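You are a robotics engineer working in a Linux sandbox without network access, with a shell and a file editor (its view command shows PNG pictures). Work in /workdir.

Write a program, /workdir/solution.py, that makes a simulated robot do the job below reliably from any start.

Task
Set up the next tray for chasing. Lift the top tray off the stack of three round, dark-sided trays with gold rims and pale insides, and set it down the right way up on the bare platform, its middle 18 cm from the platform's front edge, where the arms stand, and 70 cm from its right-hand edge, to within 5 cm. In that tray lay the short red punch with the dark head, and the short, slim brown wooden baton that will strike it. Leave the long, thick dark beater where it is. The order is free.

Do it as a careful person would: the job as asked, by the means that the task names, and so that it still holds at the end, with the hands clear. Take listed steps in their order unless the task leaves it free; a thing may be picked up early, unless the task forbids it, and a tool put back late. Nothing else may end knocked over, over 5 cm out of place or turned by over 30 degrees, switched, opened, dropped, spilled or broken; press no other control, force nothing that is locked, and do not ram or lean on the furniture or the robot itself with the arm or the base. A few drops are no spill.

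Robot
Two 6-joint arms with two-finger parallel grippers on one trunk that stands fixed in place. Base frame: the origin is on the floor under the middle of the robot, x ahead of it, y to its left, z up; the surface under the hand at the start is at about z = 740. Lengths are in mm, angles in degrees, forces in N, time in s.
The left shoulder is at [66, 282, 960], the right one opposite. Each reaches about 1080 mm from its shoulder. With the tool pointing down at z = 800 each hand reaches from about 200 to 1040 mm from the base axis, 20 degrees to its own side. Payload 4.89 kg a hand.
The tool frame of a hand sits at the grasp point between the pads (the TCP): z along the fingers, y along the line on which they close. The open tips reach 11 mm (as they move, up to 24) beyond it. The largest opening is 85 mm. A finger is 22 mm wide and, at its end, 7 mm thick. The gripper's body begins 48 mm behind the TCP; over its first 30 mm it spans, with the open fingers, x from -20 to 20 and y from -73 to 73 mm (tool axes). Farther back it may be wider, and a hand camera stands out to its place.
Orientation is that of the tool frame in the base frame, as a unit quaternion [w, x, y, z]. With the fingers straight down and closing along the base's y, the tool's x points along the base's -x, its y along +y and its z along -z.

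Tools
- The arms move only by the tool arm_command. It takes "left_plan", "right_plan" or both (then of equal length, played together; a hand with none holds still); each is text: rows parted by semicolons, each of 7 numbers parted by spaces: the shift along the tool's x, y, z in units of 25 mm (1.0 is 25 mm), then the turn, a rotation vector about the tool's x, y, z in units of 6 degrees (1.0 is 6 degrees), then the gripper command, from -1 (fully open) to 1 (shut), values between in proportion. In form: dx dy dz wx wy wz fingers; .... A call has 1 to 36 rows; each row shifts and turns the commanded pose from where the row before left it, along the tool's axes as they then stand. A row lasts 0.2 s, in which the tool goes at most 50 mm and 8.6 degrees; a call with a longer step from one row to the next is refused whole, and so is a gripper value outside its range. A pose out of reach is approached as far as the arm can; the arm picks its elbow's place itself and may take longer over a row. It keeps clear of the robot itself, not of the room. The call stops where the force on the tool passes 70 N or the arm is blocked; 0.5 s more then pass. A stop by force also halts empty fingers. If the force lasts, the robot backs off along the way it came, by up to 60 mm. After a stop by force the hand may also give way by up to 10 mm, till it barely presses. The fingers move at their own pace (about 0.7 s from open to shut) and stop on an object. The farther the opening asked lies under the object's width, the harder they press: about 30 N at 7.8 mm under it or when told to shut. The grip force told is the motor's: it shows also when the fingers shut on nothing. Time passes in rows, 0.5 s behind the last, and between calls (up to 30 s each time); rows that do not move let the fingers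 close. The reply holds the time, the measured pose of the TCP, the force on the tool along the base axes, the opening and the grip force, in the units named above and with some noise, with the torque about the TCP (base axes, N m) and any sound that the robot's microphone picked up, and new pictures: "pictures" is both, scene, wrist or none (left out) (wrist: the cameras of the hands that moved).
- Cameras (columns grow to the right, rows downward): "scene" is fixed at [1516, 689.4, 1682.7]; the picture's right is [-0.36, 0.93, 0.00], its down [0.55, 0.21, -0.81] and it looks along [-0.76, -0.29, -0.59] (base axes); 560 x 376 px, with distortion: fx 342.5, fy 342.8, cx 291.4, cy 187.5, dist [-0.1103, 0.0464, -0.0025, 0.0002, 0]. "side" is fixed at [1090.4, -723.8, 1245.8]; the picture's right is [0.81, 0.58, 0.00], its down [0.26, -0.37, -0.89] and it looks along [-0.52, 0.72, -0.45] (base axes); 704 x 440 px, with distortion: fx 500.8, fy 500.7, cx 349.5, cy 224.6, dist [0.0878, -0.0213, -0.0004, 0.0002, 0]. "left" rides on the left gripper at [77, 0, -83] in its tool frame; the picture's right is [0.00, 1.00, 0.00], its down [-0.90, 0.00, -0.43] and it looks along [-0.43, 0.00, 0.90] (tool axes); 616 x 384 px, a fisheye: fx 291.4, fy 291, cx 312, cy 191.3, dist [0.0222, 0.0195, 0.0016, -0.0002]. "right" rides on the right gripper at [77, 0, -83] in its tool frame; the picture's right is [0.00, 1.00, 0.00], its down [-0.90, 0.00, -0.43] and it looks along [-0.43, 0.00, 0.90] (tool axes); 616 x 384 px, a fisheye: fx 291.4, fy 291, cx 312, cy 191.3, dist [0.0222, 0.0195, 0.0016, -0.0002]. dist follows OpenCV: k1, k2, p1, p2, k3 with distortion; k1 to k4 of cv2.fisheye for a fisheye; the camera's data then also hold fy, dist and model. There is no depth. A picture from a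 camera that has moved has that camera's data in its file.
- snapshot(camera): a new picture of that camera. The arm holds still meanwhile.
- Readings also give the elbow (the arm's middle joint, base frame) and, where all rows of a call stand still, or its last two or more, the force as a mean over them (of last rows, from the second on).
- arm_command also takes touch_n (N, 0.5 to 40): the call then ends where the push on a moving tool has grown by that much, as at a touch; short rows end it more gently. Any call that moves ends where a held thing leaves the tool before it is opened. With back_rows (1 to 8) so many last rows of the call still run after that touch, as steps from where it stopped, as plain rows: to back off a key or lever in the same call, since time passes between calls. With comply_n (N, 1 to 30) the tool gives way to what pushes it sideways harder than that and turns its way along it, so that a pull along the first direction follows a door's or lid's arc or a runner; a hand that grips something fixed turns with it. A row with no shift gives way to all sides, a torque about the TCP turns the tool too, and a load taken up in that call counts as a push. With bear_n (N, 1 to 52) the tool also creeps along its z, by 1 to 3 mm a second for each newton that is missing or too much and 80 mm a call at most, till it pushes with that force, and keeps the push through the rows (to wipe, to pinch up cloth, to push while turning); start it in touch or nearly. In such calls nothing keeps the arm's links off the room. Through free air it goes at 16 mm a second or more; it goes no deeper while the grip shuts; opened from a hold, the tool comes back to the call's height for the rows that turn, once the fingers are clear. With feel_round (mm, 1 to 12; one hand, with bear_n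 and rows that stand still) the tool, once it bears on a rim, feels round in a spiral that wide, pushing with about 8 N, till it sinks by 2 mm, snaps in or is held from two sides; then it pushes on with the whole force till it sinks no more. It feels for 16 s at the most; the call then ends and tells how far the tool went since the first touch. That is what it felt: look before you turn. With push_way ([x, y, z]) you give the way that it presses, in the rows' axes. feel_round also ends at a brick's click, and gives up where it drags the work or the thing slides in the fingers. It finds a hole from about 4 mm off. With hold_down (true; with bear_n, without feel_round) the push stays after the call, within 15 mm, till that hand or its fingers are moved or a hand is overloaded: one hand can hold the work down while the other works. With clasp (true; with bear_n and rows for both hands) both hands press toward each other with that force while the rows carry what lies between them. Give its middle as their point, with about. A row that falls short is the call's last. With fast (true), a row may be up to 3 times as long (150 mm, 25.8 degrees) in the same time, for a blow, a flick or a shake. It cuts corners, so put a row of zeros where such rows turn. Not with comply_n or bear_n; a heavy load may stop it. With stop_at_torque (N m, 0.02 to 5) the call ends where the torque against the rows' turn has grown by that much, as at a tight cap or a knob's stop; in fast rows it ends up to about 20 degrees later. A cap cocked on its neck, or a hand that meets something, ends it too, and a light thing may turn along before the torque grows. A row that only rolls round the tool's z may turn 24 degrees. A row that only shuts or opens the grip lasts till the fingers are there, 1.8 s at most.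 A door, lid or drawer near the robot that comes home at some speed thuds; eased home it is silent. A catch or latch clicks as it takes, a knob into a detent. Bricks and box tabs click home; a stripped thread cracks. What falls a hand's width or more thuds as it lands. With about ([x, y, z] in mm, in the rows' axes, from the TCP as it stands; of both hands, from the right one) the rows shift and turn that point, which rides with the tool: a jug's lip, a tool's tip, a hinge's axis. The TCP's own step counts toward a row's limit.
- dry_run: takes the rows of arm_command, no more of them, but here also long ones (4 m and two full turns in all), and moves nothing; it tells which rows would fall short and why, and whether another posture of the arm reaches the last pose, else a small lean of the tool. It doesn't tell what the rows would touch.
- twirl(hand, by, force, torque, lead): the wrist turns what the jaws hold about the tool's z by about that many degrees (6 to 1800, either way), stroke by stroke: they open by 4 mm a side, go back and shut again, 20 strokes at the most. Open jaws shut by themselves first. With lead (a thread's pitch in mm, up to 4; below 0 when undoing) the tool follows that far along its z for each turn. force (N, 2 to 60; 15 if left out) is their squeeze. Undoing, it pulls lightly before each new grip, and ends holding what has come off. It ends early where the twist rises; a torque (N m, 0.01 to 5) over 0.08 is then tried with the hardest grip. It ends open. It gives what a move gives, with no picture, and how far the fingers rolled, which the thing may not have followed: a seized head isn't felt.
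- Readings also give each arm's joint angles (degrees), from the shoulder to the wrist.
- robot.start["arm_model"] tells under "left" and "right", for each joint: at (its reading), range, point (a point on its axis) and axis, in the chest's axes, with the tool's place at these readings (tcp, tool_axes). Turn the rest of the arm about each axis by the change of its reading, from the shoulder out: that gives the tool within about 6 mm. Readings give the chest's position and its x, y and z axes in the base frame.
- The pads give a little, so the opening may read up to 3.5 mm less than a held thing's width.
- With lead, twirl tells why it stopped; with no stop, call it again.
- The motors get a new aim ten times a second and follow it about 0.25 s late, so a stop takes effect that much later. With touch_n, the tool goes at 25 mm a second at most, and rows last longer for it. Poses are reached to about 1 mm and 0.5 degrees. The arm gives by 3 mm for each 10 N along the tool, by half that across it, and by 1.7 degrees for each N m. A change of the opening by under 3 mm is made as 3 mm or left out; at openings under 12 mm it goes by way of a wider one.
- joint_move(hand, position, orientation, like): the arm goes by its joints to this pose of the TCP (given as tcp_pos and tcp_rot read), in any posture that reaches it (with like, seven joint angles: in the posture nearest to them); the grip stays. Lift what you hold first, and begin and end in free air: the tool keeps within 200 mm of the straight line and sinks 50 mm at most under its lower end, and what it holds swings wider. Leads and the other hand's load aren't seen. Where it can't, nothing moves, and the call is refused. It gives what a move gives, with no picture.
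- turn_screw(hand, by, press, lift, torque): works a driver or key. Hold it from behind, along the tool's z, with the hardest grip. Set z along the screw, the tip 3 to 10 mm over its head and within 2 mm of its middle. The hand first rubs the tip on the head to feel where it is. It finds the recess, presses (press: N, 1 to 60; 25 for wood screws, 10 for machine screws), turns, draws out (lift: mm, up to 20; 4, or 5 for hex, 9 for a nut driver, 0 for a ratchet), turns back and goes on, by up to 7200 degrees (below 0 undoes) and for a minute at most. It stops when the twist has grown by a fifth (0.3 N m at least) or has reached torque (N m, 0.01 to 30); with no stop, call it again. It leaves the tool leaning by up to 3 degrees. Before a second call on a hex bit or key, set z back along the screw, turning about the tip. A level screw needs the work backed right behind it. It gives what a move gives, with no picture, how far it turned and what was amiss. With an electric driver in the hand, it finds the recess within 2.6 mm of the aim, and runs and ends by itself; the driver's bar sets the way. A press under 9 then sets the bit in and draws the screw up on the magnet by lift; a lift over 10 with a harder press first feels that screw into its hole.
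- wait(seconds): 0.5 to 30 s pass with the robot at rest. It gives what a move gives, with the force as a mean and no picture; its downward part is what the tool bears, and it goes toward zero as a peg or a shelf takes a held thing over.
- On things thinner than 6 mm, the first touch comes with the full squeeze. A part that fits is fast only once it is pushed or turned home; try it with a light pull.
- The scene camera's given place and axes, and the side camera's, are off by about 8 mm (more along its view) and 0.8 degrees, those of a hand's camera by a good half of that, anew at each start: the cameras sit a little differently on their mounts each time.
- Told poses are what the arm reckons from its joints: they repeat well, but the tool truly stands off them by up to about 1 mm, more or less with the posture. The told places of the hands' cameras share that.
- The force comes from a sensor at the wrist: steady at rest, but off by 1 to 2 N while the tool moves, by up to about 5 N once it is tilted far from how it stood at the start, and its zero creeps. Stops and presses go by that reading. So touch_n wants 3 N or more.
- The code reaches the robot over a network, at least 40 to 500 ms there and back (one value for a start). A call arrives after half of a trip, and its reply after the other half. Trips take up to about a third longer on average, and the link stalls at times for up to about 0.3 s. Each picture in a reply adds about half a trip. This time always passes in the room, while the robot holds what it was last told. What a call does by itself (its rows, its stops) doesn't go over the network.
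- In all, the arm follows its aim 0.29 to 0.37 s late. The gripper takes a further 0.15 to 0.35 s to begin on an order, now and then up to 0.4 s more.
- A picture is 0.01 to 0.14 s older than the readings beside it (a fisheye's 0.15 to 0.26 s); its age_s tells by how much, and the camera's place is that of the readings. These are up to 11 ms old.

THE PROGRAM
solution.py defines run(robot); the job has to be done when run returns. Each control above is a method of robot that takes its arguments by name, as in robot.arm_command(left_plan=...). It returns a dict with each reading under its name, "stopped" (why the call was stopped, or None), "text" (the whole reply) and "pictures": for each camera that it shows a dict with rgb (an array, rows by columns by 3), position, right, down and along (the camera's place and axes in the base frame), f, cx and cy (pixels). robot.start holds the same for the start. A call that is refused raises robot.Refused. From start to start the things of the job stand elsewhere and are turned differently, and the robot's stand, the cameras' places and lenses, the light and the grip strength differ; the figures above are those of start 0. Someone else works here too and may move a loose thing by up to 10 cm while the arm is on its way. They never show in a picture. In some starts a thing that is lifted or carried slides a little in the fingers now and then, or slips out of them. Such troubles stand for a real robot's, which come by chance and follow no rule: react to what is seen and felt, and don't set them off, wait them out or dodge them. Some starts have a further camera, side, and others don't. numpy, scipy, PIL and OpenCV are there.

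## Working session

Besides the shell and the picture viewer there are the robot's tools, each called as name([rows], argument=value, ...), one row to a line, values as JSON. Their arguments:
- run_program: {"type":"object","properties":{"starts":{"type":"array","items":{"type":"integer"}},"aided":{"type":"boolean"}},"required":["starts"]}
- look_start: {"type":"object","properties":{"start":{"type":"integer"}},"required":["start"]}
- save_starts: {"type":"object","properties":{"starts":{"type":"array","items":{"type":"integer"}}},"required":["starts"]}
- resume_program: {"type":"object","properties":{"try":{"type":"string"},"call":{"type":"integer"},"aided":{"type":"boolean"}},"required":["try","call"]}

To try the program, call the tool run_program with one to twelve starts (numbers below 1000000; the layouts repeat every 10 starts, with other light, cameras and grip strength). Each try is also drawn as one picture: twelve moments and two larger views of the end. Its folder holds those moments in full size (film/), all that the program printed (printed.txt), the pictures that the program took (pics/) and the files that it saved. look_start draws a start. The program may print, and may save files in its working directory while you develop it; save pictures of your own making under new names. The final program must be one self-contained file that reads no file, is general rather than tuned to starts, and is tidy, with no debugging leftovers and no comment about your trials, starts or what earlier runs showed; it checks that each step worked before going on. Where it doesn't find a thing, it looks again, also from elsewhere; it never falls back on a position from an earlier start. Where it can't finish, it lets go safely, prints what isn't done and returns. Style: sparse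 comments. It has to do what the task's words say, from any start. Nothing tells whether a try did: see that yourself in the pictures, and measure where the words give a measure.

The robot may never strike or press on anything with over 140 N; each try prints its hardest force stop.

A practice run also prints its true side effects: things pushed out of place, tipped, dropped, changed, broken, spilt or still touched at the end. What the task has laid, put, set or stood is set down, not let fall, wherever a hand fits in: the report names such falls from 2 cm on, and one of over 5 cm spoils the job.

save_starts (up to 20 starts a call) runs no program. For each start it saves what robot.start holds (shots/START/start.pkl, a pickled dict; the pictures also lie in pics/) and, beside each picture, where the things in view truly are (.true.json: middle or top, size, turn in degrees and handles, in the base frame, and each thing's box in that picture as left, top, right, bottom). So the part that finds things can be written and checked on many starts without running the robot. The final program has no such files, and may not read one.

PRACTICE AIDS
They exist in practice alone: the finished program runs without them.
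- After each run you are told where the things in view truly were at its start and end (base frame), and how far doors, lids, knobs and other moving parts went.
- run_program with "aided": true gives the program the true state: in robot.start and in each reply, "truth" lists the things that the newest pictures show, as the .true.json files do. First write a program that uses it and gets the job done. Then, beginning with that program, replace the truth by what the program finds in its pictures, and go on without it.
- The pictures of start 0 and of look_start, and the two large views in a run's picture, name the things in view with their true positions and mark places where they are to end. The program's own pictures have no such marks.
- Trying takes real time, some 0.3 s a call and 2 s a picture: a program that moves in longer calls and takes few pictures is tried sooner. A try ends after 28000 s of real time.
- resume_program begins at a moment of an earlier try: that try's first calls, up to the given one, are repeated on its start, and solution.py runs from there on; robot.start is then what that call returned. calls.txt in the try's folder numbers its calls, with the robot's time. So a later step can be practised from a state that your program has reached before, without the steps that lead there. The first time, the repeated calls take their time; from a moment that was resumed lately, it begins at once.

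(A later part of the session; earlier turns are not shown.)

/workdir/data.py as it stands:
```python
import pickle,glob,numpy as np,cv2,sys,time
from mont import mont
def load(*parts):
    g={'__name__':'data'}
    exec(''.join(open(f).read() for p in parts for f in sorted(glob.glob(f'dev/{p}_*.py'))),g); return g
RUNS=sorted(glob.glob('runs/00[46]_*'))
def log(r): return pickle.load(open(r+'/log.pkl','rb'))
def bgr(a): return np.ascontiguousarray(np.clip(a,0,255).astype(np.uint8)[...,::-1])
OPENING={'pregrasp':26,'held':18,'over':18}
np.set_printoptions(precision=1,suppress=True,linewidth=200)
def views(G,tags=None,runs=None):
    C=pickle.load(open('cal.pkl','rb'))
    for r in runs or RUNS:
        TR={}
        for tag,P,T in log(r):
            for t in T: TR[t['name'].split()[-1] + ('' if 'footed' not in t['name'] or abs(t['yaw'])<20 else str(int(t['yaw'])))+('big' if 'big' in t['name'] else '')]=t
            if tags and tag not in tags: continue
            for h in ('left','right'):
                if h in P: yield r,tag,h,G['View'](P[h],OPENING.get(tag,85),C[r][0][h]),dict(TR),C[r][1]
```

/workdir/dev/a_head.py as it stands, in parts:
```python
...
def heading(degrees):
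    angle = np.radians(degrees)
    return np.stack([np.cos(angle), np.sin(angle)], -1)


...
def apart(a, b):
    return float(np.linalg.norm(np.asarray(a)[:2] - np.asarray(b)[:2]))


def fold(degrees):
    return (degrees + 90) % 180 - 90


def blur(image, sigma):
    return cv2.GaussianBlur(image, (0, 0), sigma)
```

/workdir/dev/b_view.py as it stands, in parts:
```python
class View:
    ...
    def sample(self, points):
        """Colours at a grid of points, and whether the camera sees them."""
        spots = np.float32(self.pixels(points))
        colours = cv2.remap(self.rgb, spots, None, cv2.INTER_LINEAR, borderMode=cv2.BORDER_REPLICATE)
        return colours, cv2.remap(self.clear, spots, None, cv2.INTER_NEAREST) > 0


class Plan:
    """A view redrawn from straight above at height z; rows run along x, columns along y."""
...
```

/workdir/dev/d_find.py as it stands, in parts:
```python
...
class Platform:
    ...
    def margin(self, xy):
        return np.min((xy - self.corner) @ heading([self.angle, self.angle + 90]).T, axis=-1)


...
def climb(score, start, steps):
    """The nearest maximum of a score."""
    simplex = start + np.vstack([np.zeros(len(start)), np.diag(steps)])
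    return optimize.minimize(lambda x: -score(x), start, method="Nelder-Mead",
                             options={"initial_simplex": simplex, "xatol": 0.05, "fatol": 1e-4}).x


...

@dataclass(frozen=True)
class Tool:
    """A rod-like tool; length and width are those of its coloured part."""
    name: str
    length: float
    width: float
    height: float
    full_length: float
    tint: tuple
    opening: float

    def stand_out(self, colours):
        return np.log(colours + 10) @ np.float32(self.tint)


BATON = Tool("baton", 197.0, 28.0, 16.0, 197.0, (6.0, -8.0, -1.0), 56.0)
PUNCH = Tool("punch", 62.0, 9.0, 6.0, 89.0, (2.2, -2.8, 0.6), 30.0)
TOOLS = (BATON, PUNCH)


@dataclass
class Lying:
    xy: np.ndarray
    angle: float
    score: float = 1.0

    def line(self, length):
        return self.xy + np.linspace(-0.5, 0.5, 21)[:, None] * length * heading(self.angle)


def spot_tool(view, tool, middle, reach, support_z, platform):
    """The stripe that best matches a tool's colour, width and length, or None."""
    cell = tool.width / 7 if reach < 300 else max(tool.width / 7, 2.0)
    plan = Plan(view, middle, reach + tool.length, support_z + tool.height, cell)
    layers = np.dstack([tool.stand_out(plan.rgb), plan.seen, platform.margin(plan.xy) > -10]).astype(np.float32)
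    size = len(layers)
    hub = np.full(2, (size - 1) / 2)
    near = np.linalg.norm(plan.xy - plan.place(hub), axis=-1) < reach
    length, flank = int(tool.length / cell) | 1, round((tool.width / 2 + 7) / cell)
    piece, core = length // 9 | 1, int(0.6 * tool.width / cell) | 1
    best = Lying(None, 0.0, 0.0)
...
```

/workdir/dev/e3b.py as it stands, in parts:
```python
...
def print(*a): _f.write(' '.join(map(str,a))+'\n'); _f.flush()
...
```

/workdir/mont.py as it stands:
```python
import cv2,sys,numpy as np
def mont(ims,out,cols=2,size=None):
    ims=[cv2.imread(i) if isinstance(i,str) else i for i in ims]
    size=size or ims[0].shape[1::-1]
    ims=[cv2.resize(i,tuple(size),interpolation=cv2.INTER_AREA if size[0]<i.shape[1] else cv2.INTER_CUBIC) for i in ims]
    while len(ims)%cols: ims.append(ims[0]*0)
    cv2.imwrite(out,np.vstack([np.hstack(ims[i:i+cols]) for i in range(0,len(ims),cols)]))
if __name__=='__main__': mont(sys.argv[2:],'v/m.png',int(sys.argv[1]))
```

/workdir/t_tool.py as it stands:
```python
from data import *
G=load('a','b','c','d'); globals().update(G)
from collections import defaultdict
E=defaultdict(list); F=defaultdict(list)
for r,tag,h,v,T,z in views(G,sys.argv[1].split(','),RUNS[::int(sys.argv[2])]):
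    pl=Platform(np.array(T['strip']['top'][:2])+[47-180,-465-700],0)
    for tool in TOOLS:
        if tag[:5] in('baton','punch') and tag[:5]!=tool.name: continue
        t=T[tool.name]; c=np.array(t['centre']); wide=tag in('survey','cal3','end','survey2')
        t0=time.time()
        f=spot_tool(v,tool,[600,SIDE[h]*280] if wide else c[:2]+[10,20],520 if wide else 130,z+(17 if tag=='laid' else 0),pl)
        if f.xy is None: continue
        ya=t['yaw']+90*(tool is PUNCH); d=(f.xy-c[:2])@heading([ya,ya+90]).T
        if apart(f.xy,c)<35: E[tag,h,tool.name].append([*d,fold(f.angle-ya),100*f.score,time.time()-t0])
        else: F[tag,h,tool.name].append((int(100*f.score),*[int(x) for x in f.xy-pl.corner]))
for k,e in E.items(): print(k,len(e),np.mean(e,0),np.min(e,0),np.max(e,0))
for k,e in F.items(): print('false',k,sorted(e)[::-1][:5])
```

```bash
cd /workdir; python3 - <<'E'
from data import *
G=load('a','b','c','d'); globals().update(G)
ims=[]
for r,tag,h,v,T,z in views(G,('survey','baton900','baton810','laid')):
    if h!='left': continue
    t=T['baton']; c=np.array(t['centre']); A=heading([t['yaw'],t['yaw']+90])
    g=c[:2]+np.arange(-140,140.)[None,:,None]*A[0]+np.arange(-40,40.)[:,None,None]*A[1]
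    col,seen=v.sample(at(g,c[2]+7)); L=np.log(col+10)
    ins=np.median(L[32:48,50:230].reshape(-1,3),0); out=np.median(np.r_[L[:12,50:230],L[-12:,50:230]].reshape(-1,3),0)
    if r in RUNS[3:7]:
        print(tag,'in l,rg,gb',(100*np.array([ins.mean(),ins[0]-ins[1],ins[1]-ins[2]])).round(),'out',(100*np.array([out.mean(),out[0]-out[1],out[1]-out[2]])).round())
        ims.append(np.vstack([bgr(col),bgr(np.dstack([(L[...,0]-L[...,1])*700]*3)),bgr(np.dstack([128+(L[...,0]-1.6*L[...,1]+.6*L[...,2])*700]*3))]))
mont(ims,'v/m.png',4,(350,300))
E
```

```text
survey in l,rg,gb [480.  18.  20.] out [512.  11.  15.]
baton900 in l,rg,gb [467.  17.  19.] out [502.  10.  15.]
baton810 in l,rg,gb [468.  14.  16.] out [500.   8.  14.]
laid in l,rg,gb [461.  17.  18.] out [498.   9.  21.]
survey in l,rg,gb [478.  16.  19.] out [513.   9.  14.]
baton900 in l,rg,gb [470.  16.  18.] out [510.   8.  13.]
baton810 in l,rg,gb [461.  14.  16.] out [505.   6.  13.]
laid in l,rg,gb [464.  14.  17.] out [498.   8.  20.]
survey in l,rg,gb [473.  21.  21.] out [502.  12.  17.]
baton900 in l,rg,gb [465.  21.  21.] out [501.  12.  17.]
baton810 in l,rg,gb [453.  20.  21.] out [498.  12.  17.]
laid in l,rg,gb [465.  20.  21.] out [491.  12.  25.]
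survey in l,rg,gb [479.  20.  21.] out [507.  10.  15.]
baton900 in l,rg,gb [486.  18.  19.] out [524.  11.  14.]
baton810 in l,rg,gb [461.  18.  19.] out [507.  10.  14.]
laid in l,rg,gb [482.  17.  19.] out [510.  10.  22.]
```

View /workdir/v/m.png

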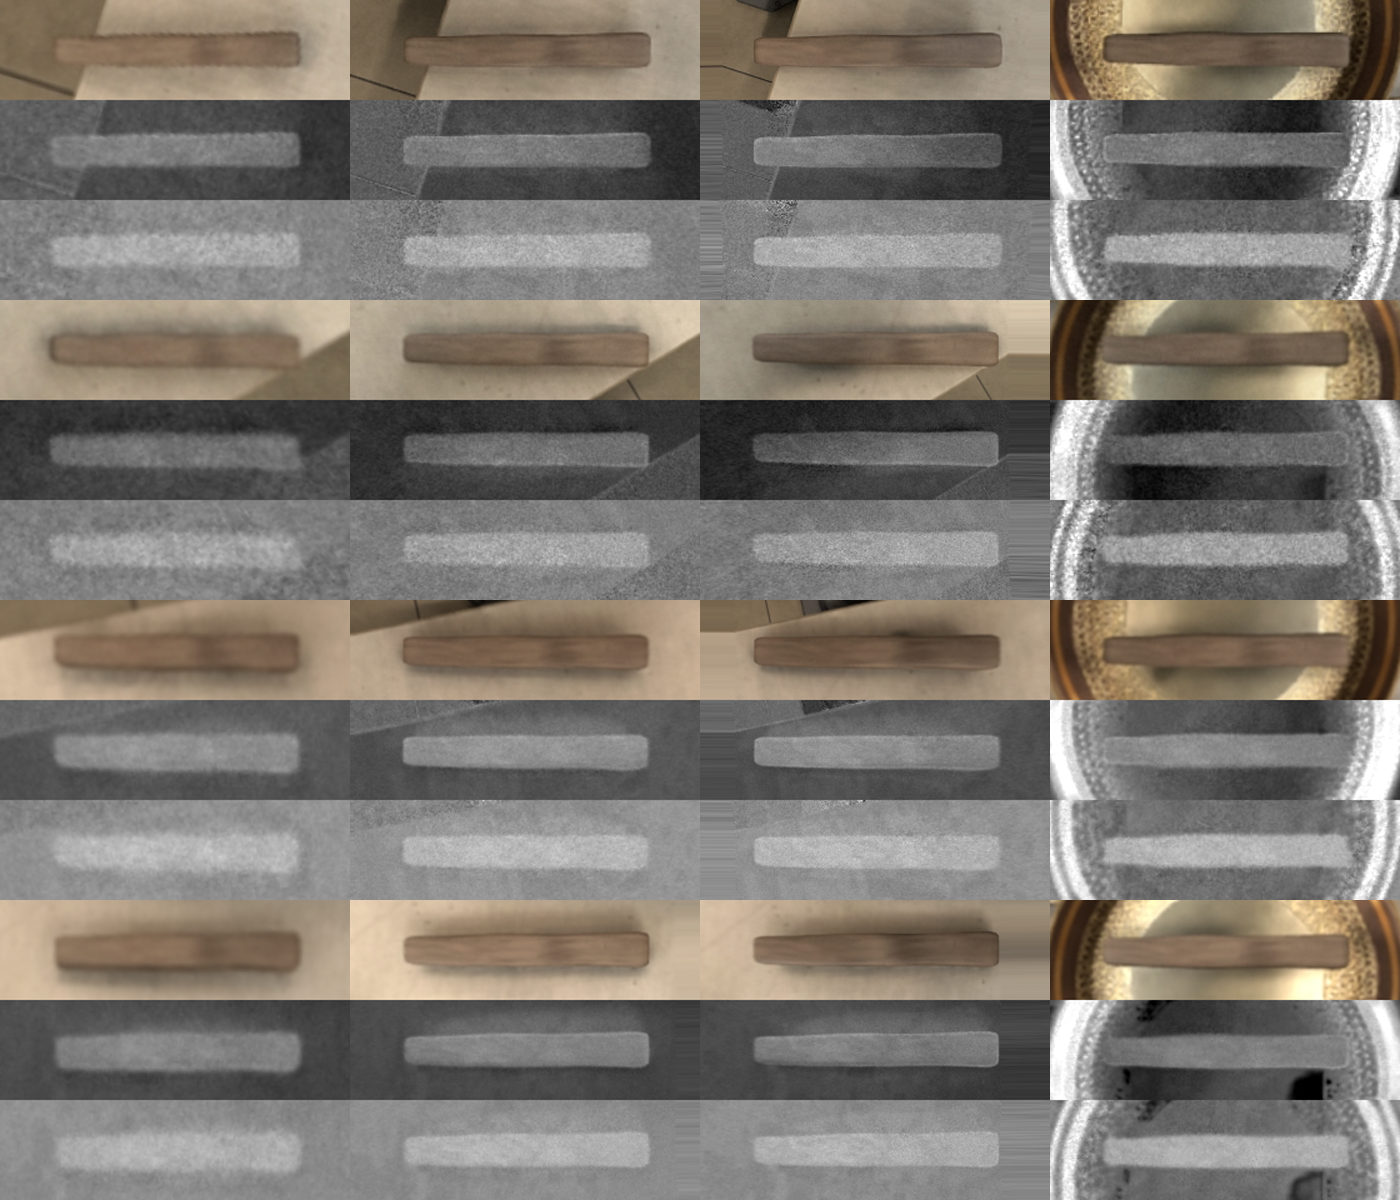

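```bash
cd /workdir; python3 - <<'E'
s=open('dev/d_find.py').read()
a=s.index("@dataclass(frozen=True)")
s=s[:a]+'''@dataclass(frozen=True)
class Tool:
    """A rod-like tool with a coloured stretch that is redder than what it lies on."""
    name: str
    length: float
    coloured: float
    width: float
    height: float
    redder: tuple
    opening: float


BATON = Tool("baton", length=197.0, coloured=197.0, width=28.0, height=17.0, redder=(0.04, 0.16), opening=54.0)
PUNCH = Tool("punch", length=89.0, coloured=60.0, width=9.0, height=5.0, redder=(0.4, 9.0), opening=28.0)
TOOLS = (BATON, PUNCH)


@dataclass
class Lying:
    xy: np.ndarray
    angle: float
    score: float = 1.0

    def line(self, length):
        return self.xy + np.linspace(-0.5, 0.5, 21)[:, None] * length * heading(self.angle)


def redness(colours):
    return np.log(colours + 10) @ np.float32([0.985, -1.615, 0.585])


def stripes(plan, tool, allowed):
    """The few stripes in a plan that come nearest to a tool's colour, width and length."""
    tint = redness(plan.rgb)
    tint = np.where(plan.seen, tint - np.median(tint[plan.seen]), 0)
    size = tint.shape
    length, flank = int(tool.coloured / plan.cell) | 1, round((tool.width / 2 + 7) / plan.cell)
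    piece, core = length // 9 | 1, int(0.6 * tool.width / plan.cell) | 1
    angles, scores = np.arange(-90, 90, 5.0), []
    for angle in angles:
        warp = cv2.getRotationMatrix2D(((size[0] - 1) / 2,) * 2, -angle, 1)
        beside = cv2.blur(cv2.warpAffine(tint, warp, size), (1, piece))
        inside = cv2.blur(beside, (core, 1))
        ridge = inside - np.maximum(np.roll(beside, flank, 1), np.roll(beside, -flank, 1))
        ridge = np.clip(ridge / tool.redder[0], 0, 1) * (inside < tool.redder[1])
        scores.append(cv2.warpAffine(cv2.blur(ridge, (3, length)), warp, size, flags=cv2.WARP_INVERSE_MAP))
    best, which = np.max(scores, 0) * allowed, np.argmax(scores, 0)
    tops = (best == ndimage.maximum_filter(best, length // 2)) & (best > 0.45)
    return sorted(map(Lying, plan.xy[tops], angles[which[tops]], best[tops]), key=lambda s: -s.score)[:5]


def outline_fit(view, tool, z, pose, width):
    """How sharply the colour changes at the two sides and the two ends of a tool's outline."""
    run, half = np.linspace(-1, 1, 40), np.array([tool.coloured, tool.width]) / 2
    points = []
    for offset in width * np.array([-1.4, -1, -0.6, 0.6, 1, 1.4]):
        for axis, sign in itertools.product((1, 0), (-1, 1)):
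            edge = np.outer(run, half * [0.9, 0.5])
            edge[:, axis] = sign * max(half[axis] + offset, 0)
            points.append(pose[:2] + edge @ heading([pose[2], pose[2] + 90]))
    colours, seen = view.sample(at(points, z))
    inside, outside = redness(colours).reshape(2, 3, 4, 8, 5).mean((1, 4))
    return (np.tanh((inside - outside) / tool.redder[0]) * seen.reshape(6, 4, 8, 5).all((0, 3))).mean(1)


def find_tool(view, tool, middle, reach, support_z, platform):
    """Where a tool may lie within some reach of a place, the best match first."""
    z = support_z + tool.height
    plan = Plan(view, middle, reach + tool.coloured / 2 + 20, z, max(tool.width / 7, 2.0))
    if not plan.seen.any():
        return []
    allowed = (np.linalg.norm(plan.xy - middle[:2], axis=-1) < reach) & (platform.margin(plan.xy) > -10)
    found = []
    for stripe in stripes(plan, tool, allowed):
        def match(pose, width):
            return outline_fit(view, tool, z, pose, width) @ [0.4, 0.4, 0.1, 0.1]

        shifts = np.linspace(-0.15, 0.15, 13) * tool.coloured
        pose = max((np.r_[stripe.xy + shift * heading(stripe.angle), stripe.angle] for shift in shifts),
                   key=lambda p: match(p, 6))
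        for width in (5, 2):
            pose = climb(lambda p: match(p, width), pose, [2, 2, 2])
        found.append(Lying(pose[:2], pose[2], match(pose, 5)))
    return sorted(found, key=lambda lying: -lying.score)


'''
open('dev/d_find.py','w').write(s)
s=open('t_tool.py').read()
a=s.index("        f=spot_tool"); b=s.index("for k,e in E")
s=s[:a]+'''        fs=find_tool(v,tool,np.array([600,SIDE[h]*280]) if wide else c[:2]+[10,20],520 if wide else 130,z+(17 if tag=='laid' else 0),pl)
        got=0
        for f in fs:
            ya=t['yaw']+90*(tool is PUNCH); d=(f.xy-c[:2])@heading([ya,ya+90]).T
            if abs(d[1])<25 and abs(d[0])<80:
                if not got: E[tag,h,tool.name].append([*d,fold(f.angle-ya),100*f.score,time.time()-t0])
                got=1
            else: F[tag,h,tool.name].append((int(100*f.score),*[int(x) for x in f.xy-pl.corner]))
'''+s[b:]
open('t_tool.py','w').write(s)
E
python3 t_tool.py baton900,baton810,punch900,punch810,laid 1 & python3 t_tool.py survey,cal3,end 1 > v/o.txt; wait; cat v/o.txt
```

```text
('baton900', 'left', 'baton') 13 [ 0.4  0.1 -0.1 87.3  0.1] [-0.6 -1.1 -0.7 80.2  0.1] [ 1.7  1.   0.3 90.5  0.1]
('baton810', 'left', 'baton') 13 [ 0.8 -0.1 -0.1 82.8  0.1] [-1.4 -1.8 -0.6 76.9  0.1] [ 4.6  1.2  0.8 90.8  0.2]
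('laid', 'left', 'baton') 13 [ 4.   0.5 -0.1 92.6  0.4] [-0.6 -1.5 -0.6 87.1  0.1] [30.4  6.8  0.6 95.6  0.5]
('punch900', 'right', 'punch') 13 [ 1.1  0.  -0.1 98.6  0.1] [ 0.3 -1.  -0.4 98.4  0.1] [ 2.8  1.   0.2 98.8  0.2]
('punch810', 'right', 'punch') 13 [-2.3 -0.1  0.1 95.6  0.3] [-3.2 -1.3 -2.  94.5  0.2] [-0.   1.2  1.8 96.6  0.4]
('laid', 'right', 'baton') 13 [ 3.8  1.2 -0.2 93.   0.3] [-0.7 -1.4 -1.  80.7  0.1] [29.   8.3  0.3 96.6  0.5]
('laid', 'right', 'punch') 13 [ 2.7  0.1  0.1 98.5  0.1] [ 1.6 -1.5 -0.4 98.1  0.1] [ 4.   1.3  0.5 98.9  0.1]
false ('laid', 'left', 'baton') [(59, 241, 791), (59, 238, 784), (59, 234, 797), (54, 229, 795), (53, 166, 829)]
false ('laid', 'right', 'baton') [(54, 295, 645), (51, 229, 796), (51, 176, 832), (50, 176, 832), (48, 149, 827)]
('survey', 'left', 'baton') 13 [ 0.3  0.4  0.1 86.6  0.3] [-1.1 -1.3 -0.6 83.5  0.1] [ 2.2  1.6  0.5 89.3  0.5]
('cal3', 'left', 'punch') 13 [ 0.5 -0.3 -0.6 93.5  0.5] [-1.9 -1.6 -1.  89.7  0.4] [ 3.3  1.4 -0.2 95.7  0.7]
('cal3', 'right', 'punch') 13 [ 1.3 -0.1  1.9 96.6  0.4] [-0.2 -1.2  1.4 95.8  0.3] [ 2.9  1.5  2.3 97.5  0.4]
('end', 'left', 'baton') 12 [ 0.6  1.4 -0.4 82.4  0.5] [-2.5 -6.8 -3.  70.8  0.4] [ 5.3  8.1  1.1 89.6  0.5]
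('end', 'left', 'punch') 13 [ 4.6 11.3 -1.2 92.2  0.4] [ 2.3  8.7 -2.4 84.4  0.3] [ 6.7 13.5  0.4 95.9  0.5]
('end', 'right', 'baton') 10 [-0.4 -0.5  0.9 78.8  0.5] [-6.3 -7.2 -1.7 74.3  0.4] [ 5.6  9.8  2.3 93.3  0.6]
('end', 'right', 'punch') 13 [  4.2 -10.    1.7  95.9   0.4] [  0.7 -12.3   0.8  94.4   0.3] [ 7.2 -6.1  2.5 96.9  0.4]
('cal3', 'left', 'baton') 1 [-20.8   1.7  -1.7  40.4   0.5] [-20.8   1.7  -1.7  40.4   0.5] [-20.8   1.7  -1.7  40.4   0.5]
false ('survey', 'right', 'baton') [(52, 522, 320), (52, 508, 319), (51, 518, 316), (49, 436, 487), (49, 436, 486)]
false ('cal3', 'left', 'baton') [(86, 447, 812), (85, 451, 808), (85, 450, 813), (85, 447, 812), (85, 447, 812)]
false ('cal3', 'left', 'punch') [(69, 524, 498), (67, 537, 502), (65, 490, 482), (64, 579, 1431), (63, 580, 1431)]
false ('cal3', 'right', 'baton') [(68, 450, 803), (65, 501, 318), (63, 532, 576), (63, 505, 316), (62, 504, 317)]
false ('end', 'left', 'baton') [(69, 238, 580), (69, 229, 576), (69, 229, 575), (69, 229, 575), (69, 229, 575)]
false ('end', 'right', 'baton') [(69, 157, 826), (69, 146, 820), (68, 103, 813), (62, 179, 836), (62, 179, 836)]
false ('survey', 'left', 'baton') [(71, 502, 849), (67, 486, 838), (65, 493, 841), (65, 493, 841), (65, 493, 841)]
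false ('survey', 'left', 'punch') [(54, 486, 493), (53, 439, 448), (51, 460, 467), (50, 480, 482)]
```

```bash
cd /workdir; cat > t_feat.py <<'E'
from data import *
G=load('a','b','c','d'); globals().update(G)
from collections import defaultdict
E=defaultdict(list); ims={}
for r,tag,h,v,T,z in views(G,('cal3','survey','laid','start','cal1','cal2','punch900')):
    pl=Platform(np.array(T['strip']['top'][:2])+[47-180,-465-700],0)
    for tool in TOOLS:
        if tool is PUNCH and tag not in('cal3','laid','punch900'): continue
        t=T[tool.name]; c=np.array(t['centre']); wide=tag not in('laid','punch900'); zz=z+(17 if tag=='laid' else 0)
        for f in find_tool(v,tool,np.array([600,SIDE[h]*280]) if wide else v.eye[:2],520 if wide else 200,zz,pl):
            if f.score<.6: continue
            col=np.log(v.sample(at(f.line(tool.coloured*.8)[None],zz+tool.height))[0][0]+10); m=np.median(col,0); ref=np.median(np.log(v.rgb[v.clear>0]+10),0)
            k='true' if apart(f.xy,c)<45 else 'beater' if apart(f.xy-pl.corner,[506,841])<110 else 'far' if f.xy[1]-pl.corner[1]>1250 else 'other'
            if k=='true' and apart(f.xy,c)>12: print(r,tag,h,f,c); k='off'
            E[tool.name,k].append(100*np.r_[outline_fit(v,tool,zz+tool.height,np.r_[f.xy,f.angle],5),m.mean()-ref.mean(),m[0]-m[1],m[1]-m[2],m[1]-m[2]-ref[1]+ref[2],np.std(col[:,0]-1.6*col[:,1]+.6*col[:,2])])
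            A=heading([f.angle,f.angle+90]); g=f.xy+np.arange(-140,140.)[None,:,None]*A[0]+np.arange(-50,50.)[:,None,None]*A[1]
            ims[tool.name,k]=bgr(v.sample(at(g,zz+tool.height))[0])
np.set_printoptions(formatter={'float':lambda x:'%4d'%x})
for k,e in E.items(): print(k,len(e),'\n',np.min(e,0),'\n',np.max(e,0))
print(list(ims)); mont(list(ims.values()),'v/m.png',4)
E
python3 t_feat.py
```

```text
('baton', 'beater') 104 
 [  53   49   -9  -28 -127    9    0  -14    1] 
 [  99   99   99   64  -37   27   20    4    4]
('baton', 'true') 54 
 [  65   38    0   -9  -50   11   11   -4    0] 
 [  99   99   99   94  -18   21   24    9    1]
('baton', 'other') 31 
 [  43   53  -41   -5 -215    4   18    1    1] 
 [  88   99   80   98  -75   35   42   35   10]
('punch', 'true') 68 
 [  92   93   76   67  -79   77   -6  -23    2] 
 [  99   99   98   98  -27  108    5   -6    8]
('punch', 'far') 4 
 [  64   43   88    0 -113   85    2  -13   37] 
 [  70   64   98   89  -81  112   22    6   45]
('punch', 'other') 5 
 [  69   62   19   28 -276   26    2  -14    4] 
 [  77   73   48   75 -260   35    7   -7    8]
[('baton', 'beater'), ('baton', 'true'), ('baton', 'other'), ('punch', 'true'), ('punch', 'far'), ('punch', 'other')]
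```

View /workdir/v/m.png

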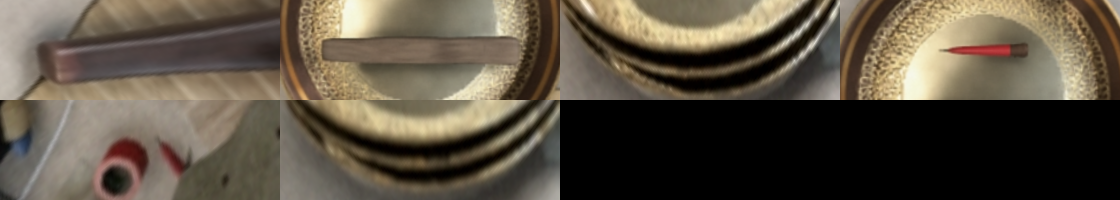

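```bash
cd /workdir; python3 - <<'E'
s=open('dev/d_find.py').read()
a=s.index("@dataclass(frozen=True)"); b=s.index("@dataclass\nclass Lying")
s=s[:a]+'''@dataclass(frozen=True)
class Tool:
    """A rod-like tool; the ranges describe its coloured stretch against the surroundings."""
    name: str
    length: float
    coloured: float
    width: float
    height: float
    opening: float
    contrast: float
    redder: tuple
    yellower: tuple
    lighter: tuple


BATON = Tool("baton", length=197.0, coloured=197.0, width=28.0, height=17.0, opening=54.0,
             contrast=0.04, redder=(0.015, 0.13), yellower=(-0.07, 0.16), lighter=(-0.95, 0.1))
PUNCH = Tool("punch", length=89.0, coloured=60.0, width=9.0, height=5.0, opening=28.0,
             contrast=0.4, redder=(0.25, 3.0), yellower=(-0.6, 0.2), lighter=(-1.5, 0.2))
TOOLS = (BATON, PUNCH)


'''+s[b:]
s=s.replace("tool.redder[0]","tool.contrast")
s=s.replace('''    inside, outside = redness(colours).reshape(2, 3, 4, 8, 5).mean((1, 4))
    return (np.tanh((inside - outside) / tool.contrast) * seen.reshape(6, 4, 8, 5).all((0, 3))).mean(1)
''','''    inside, outside = redness(colours).reshape(2, 3, 4, 8, 5).mean((1, 4))
    steps = np.tanh((inside - outside) / tool.contrast) * seen.reshape(6, 4, 8, 5).all((0, 3))
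    return np.mean(steps * (inside < np.median(inside) + 1.5 * tool.contrast), axis=1)


def colour_fit(view, tool, z, pose, background):
    """The share of a supposed tool's length that has the tool's colour."""
    grid = np.moveaxis(np.mgrid[-0.4:0.4:60j, -0.2:0.2:5j], 0, -1) * [tool.coloured, tool.width]
    colours, _ = view.sample(at(pose[:2] + grid @ heading([pose[2], pose[2] + 90]), z))
    colours = colours.reshape(20, -1, 3).mean(1)
    logs = np.log((colours + 10) / (background + 10))
    traits = (redness(colours) - redness(background), logs[:, 1] - logs[:, 2], logs.mean(1))
    ranges = (tool.redder, tool.yellower, tool.lighter)
    return np.all([(low < trait) & (trait < high) for trait, (low, high) in zip(traits, ranges)], 0).mean()
''')
s=s.replace('''        found.append(Lying(pose[:2], pose[2], match(pose, 5)))
''','''        colour = colour_fit(view, tool, z, pose, np.median(plan.rgb[plan.seen], axis=0))
        found.append(Lying(pose[:2], pose[2], match(pose, 5) * colour))
''')
open('dev/d_find.py','w').write(s)
E
sed -i "s/wide=tag in('survey',/wide=tag in('start','cal1','cal2','stack','survey',/" t_tool.py
python3 t_tool.py baton900,baton810,punch900,punch810,laid,cal1,cal2,stack 1 & python3 t_tool.py survey,cal3,end,start 1 > v/o.txt; wait; cat v/o.txt
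```

```text
('cal1', 'left', 'baton') 7 [ 1.2 -0.9 -0.1 82.9  0.3] [-2.  -3.9 -1.  67.2  0.2] [ 3.3  3.3  0.4 88.9  0.4]
('cal1', 'left', 'punch') 10 [ 4.9 -1.1  0.6 79.2  0.4] [-2.4 -4.  -1.6 13.   0.3] [32.4  0.8  6.1 95.9  0.8]
('cal2', 'left', 'baton') 9 [-5.4  1.8  0.1 63.8  0.3] [-33.9  -1.4  -1.7  34.9   0.1] [ 1.6  5.8  1.9 83.9  0.5]
('cal2', 'left', 'punch') 13 [ 1.7 -0.7 -0.5 92.4  0.7] [-1.4 -2.  -0.9 88.5  0.4] [ 3.9  0.8  0.1 95.2  0.8]
('cal2', 'right', 'punch') 13 [ 1.3 -0.2  2.4 97.3  0.4] [-0.4 -1.2  1.9 96.6  0.3] [ 4.   1.4  2.8 98.   0.6]
('stack', 'right', 'punch') 13 [ 3.  -0.3  1.8 97.4  0.4] [ 1.9 -1.3  1.4 97.   0.3] [ 4.3  1.   2.  97.8  0.5]
('baton900', 'left', 'baton') 13 [ 0.4  0.1 -0.1 87.3  0.1] [-0.6 -1.1 -0.7 80.2  0.1] [ 1.7  1.   0.3 90.5  0.1]
('baton810', 'left', 'baton') 13 [ 0.8 -0.1 -0.1 81.2  0.1] [-1.4 -1.8 -0.6 66.1  0.1] [ 4.6  1.2  0.8 90.8  0.2]
('laid', 'left', 'baton') 13 [ 4.   0.5 -0.1 92.6  0.2] [-0.6 -1.5 -0.6 87.1  0.1] [30.4  6.8  0.6 95.6  0.5]
('punch900', 'right', 'punch') 13 [ 1.1  0.  -0.1 98.6  0.1] [ 0.3 -1.  -0.4 98.4  0.1] [ 2.8  1.   0.2 98.8  0.2]
('punch810', 'right', 'punch') 13 [-2.3 -0.1  0.1 95.6  0.3] [-3.2 -1.3 -2.  94.5  0.2] [-0.   1.2  1.8 96.6  0.4]
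('laid', 'right', 'baton') 13 [ 3.8  1.2 -0.2 93.   0.2] [-0.7 -1.4 -1.  80.7  0.1] [29.   8.3  0.3 96.6  0.5]
('laid', 'right', 'punch') 13 [ 2.7  0.1  0.1 98.5  0.1] [ 1.6 -1.5 -0.4 98.1  0.1] [ 4.   1.3  0.5 98.9  0.1]
('cal1', 'right', 'punch') 3 [ 2.   0.6  0.3 66.5  0.4] [ 1.3 -0.5 -3.4  4.4  0.3] [ 2.9  2.2  2.2 97.6  0.5]
false ('cal1', 'left', 'baton') [(30, 631, 1098), (30, 619, 1227), (25, 632, 1102), (24, 629, 1104), (23, 631, 1195)]
false ('cal1', 'right', 'baton') [(9, 606, 327), (8, 519, 310), (7, 427, 473), (7, 405, 417), (6, 649, 339)]
false ('cal2', 'left', 'punch') [(0, 577, 485), (0, 564, 492), (0, 561, 513), (0, 561, 486), (0, 556, 517)]
false ('cal2', 'right', 'baton') [(31, 659, 545), (19, 507, 575), (16, 507, 574), (16, 502, 573), (16, 500, 570)]
false ('stack', 'right', 'baton') [(18, 583, 303), (17, 585, 307), (17, 583, 303), (17, 479, 302), (16, 585, 306)]
false ('laid', 'left', 'baton') [(13, 82, 789), (8, 286, 783), (6, 79, 788), (4, 110, 814), (4, 93, 795)]
false ('laid', 'right', 'baton') [(12, 84, 791), (8, 90, 796), (6, 286, 787), (5, 96, 802), (2, 176, 826)]
false ('cal1', 'left', 'punch') [(45, 581, 1433), (43, 618, 1414), (41, 579, 1432), (39, 596, 1411), (39, 596, 1411)]
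false ('cal2', 'left', 'baton') [(10, 622, 510), (9, 643, 491), (7, 641, 493), (4, 559, 830), (3, 633, 500)]
('start', 'left', 'baton') 5 [-9.7  0.  -0.4 64.   0.4] [-53.2  -1.3  -1.8  30.9   0.2] [ 2.5  0.8  0.2 86.2  0.6]
('start', 'right', 'punch') 12 [ 2.8  0.1  2.3 88.6  0.5] [-0.5 -1.3  0.2 58.1  0.4] [12.9  1.7  4.4 97.8  0.6]
('survey', 'left', 'baton') 13 [ 0.3  0.4  0.1 86.6  0.3] [-1.1 -1.3 -0.6 83.5  0.1] [ 2.2  1.6  0.5 89.3  0.6]
('cal3', 'left', 'punch') 13 [ 0.5 -0.3 -0.6 93.5  0.7] [-1.9 -1.6 -1.  89.7  0.5] [ 3.3  1.4 -0.2 95.7  0.9]
('cal3', 'right', 'punch') 13 [ 1.3 -0.1  1.9 96.6  0.4] [-0.2 -1.2  1.4 95.8  0.3] [ 2.9  1.5  2.3 97.5  0.6]
('end', 'left', 'baton') 12 [ 0.6  1.1 -0.8 82.7  0.6] [-2.5 -6.8 -3.4 74.5  0.5] [ 5.3  8.1  0.7 89.6  0.7]
('end', 'left', 'punch') 13 [ 4.6 11.3 -1.2 92.2  0.4] [ 2.3  8.7 -2.4 84.4  0.3] [ 6.7 13.5  0.4 95.9  0.6]
('end', 'right', 'baton') 11 [-0.9  0.1  0.7 80.3  0.6] [-6.1 -9.7 -1.7 74.7  0.5] [ 5.6 11.3  2.4 93.3  0.7]
('end', 'right', 'punch') 13 [  4.2 -10.    1.7  95.9   0.4] [  0.7 -12.3   0.8  94.4   0.3] [ 7.2 -6.1  2.5 96.9  0.5]
('start', 'left', 'punch') 12 [ 1.8 -0.1 -0.4 80.1  0.7] [-2.9 -1.3 -2.8 37.7  0.5] [ 9.4  1.3  2.  96.5  0.8]
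('cal3', 'left', 'baton') 1 [-70.9   2.9  -1.5  26.9   0.4] [-70.9   2.9  -1.5  26.9   0.4] [-70.9   2.9  -1.5  26.9   0.4]
false ('start', 'left', 'punch') [(37, 617, 1411), (37, 617, 1411), (37, 617, 1411), (37, 617, 1411), (36, 617, 1412)]
false ('start', 'right', 'baton') [(33, 684, 358), (18, 454, 800), (15, 595, 299), (14, 694, 231), (13, 775, 196)]
false ('survey', 'right', 'baton') [(31, 415, 162), (29, 420, 163), (19, 524, 316), (15, 499, 312), (14, 514, 312)]
false ('cal3', 'left', 'baton') [(27, 402, 371), (26, 606, 522), (26, 606, 522), (25, 893, 1077), (25, 623, 501)]
false ('cal3', 'left', 'punch') [(45, 579, 1431), (44, 580, 1431), (41, 581, 1429), (41, 580, 1429), (40, 580, 1430)]
false ('cal3', 'right', 'baton') [(25, 414, 472), (18, 425, 465), (18, 420, 476), (17, 426, 487), (15, 426, 514)]
false ('end', 'left', 'baton') [(30, 117, 587), (29, 46, 730), (29, 46, 730), (29, 46, 730), (29, 46, 730)]
false ('end', 'right', 'baton') [(46, 520, 314), (44, 139, 826), (36, 558, 310), (36, 135, 823), (34, 421, 164)]
false ('survey', 'left', 'baton') [(24, 547, 1165), (24, 546, 1163), (20, 546, 1092), (20, 539, 976), (20, 422, 404)]
false ('start', 'left', 'baton') [(23, 152, 958), (14, 625, 502), (11, 621, 504), (10, 623, 1309), (10, 623, 1308)]
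false ('survey', 'left', 'punch') [(0, 486, 493), (0, 480, 482), (0, 460, 467), (0, 439, 448)]
```

```bash
cd /workdir; python3 - <<'E'
from data import *
G=load('a','b','c','d'); globals().update(G)
ims=[]
for r,tag,h,v,T,z in views(G,('laid',)):
    pl=Platform(np.array(T['strip']['top'][:2])+[47-180,-465-700],0); c=np.array(T['baton']['centre'])
    fs=find_tool(v,BATON,c[:2]+[10,20],130,z+17,pl)
    if apart(fs[0].xy,c)>6:
        print(r,h,c,T['baton']['yaw'],fs, 100*outline_fit(v,BATON,z+34,np.r_[fs[0].xy,fs[0].angle],5),100*outline_fit(v,BATON,z+34,np.r_[c[:2],T['baton']['yaw']],5))
        p=Plan(v,c,150,z+34,.8); ims+=[bgr(p.rgb),bgr(np.dstack([(redness(p.rgb)+.3)*1000]*3))]
mont(ims,'v/m.png',4)
E
```

```text
runs/004_start3 left [314. 334. 751.] -78.0 [Lying(xy=array([322.2, 304.6]), angle=np.float64(-77.54464305475193), score=np.float64(0.8733678996562959))] [82.7 88.9 90.5 96.4] [65.7 79.1  0.  15.8]
runs/004_start3 right [314. 334. 751.] -78.0 [Lying(xy=array([323.3, 306.3]), angle=np.float64(-77.73322330796665), score=np.float64(0.8066611528396608))] [80.5 89.  32.9 95.8] [58.9 78.7  0.  16.9]
runs/004_start4 left [290. 319. 751.] -95.0 [Lying(xy=array([295.1, 300. ]), angle=np.float64(85.06189913878616), score=np.float64(0.8711636245250701))] [89.8 83.  97.5 82.5] [45.6 21.7 -4.  -4.1]
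runs/004_start4 right [290. 319. 751.] -95.0 [Lying(xy=array([296.7, 299.8]), angle=np.float64(84.73858572098848), score=np.float64(0.8811802744865418))] [89.6 84.7 96.4 87.6] [35.1  6.6 -8.4 -0.6]
```

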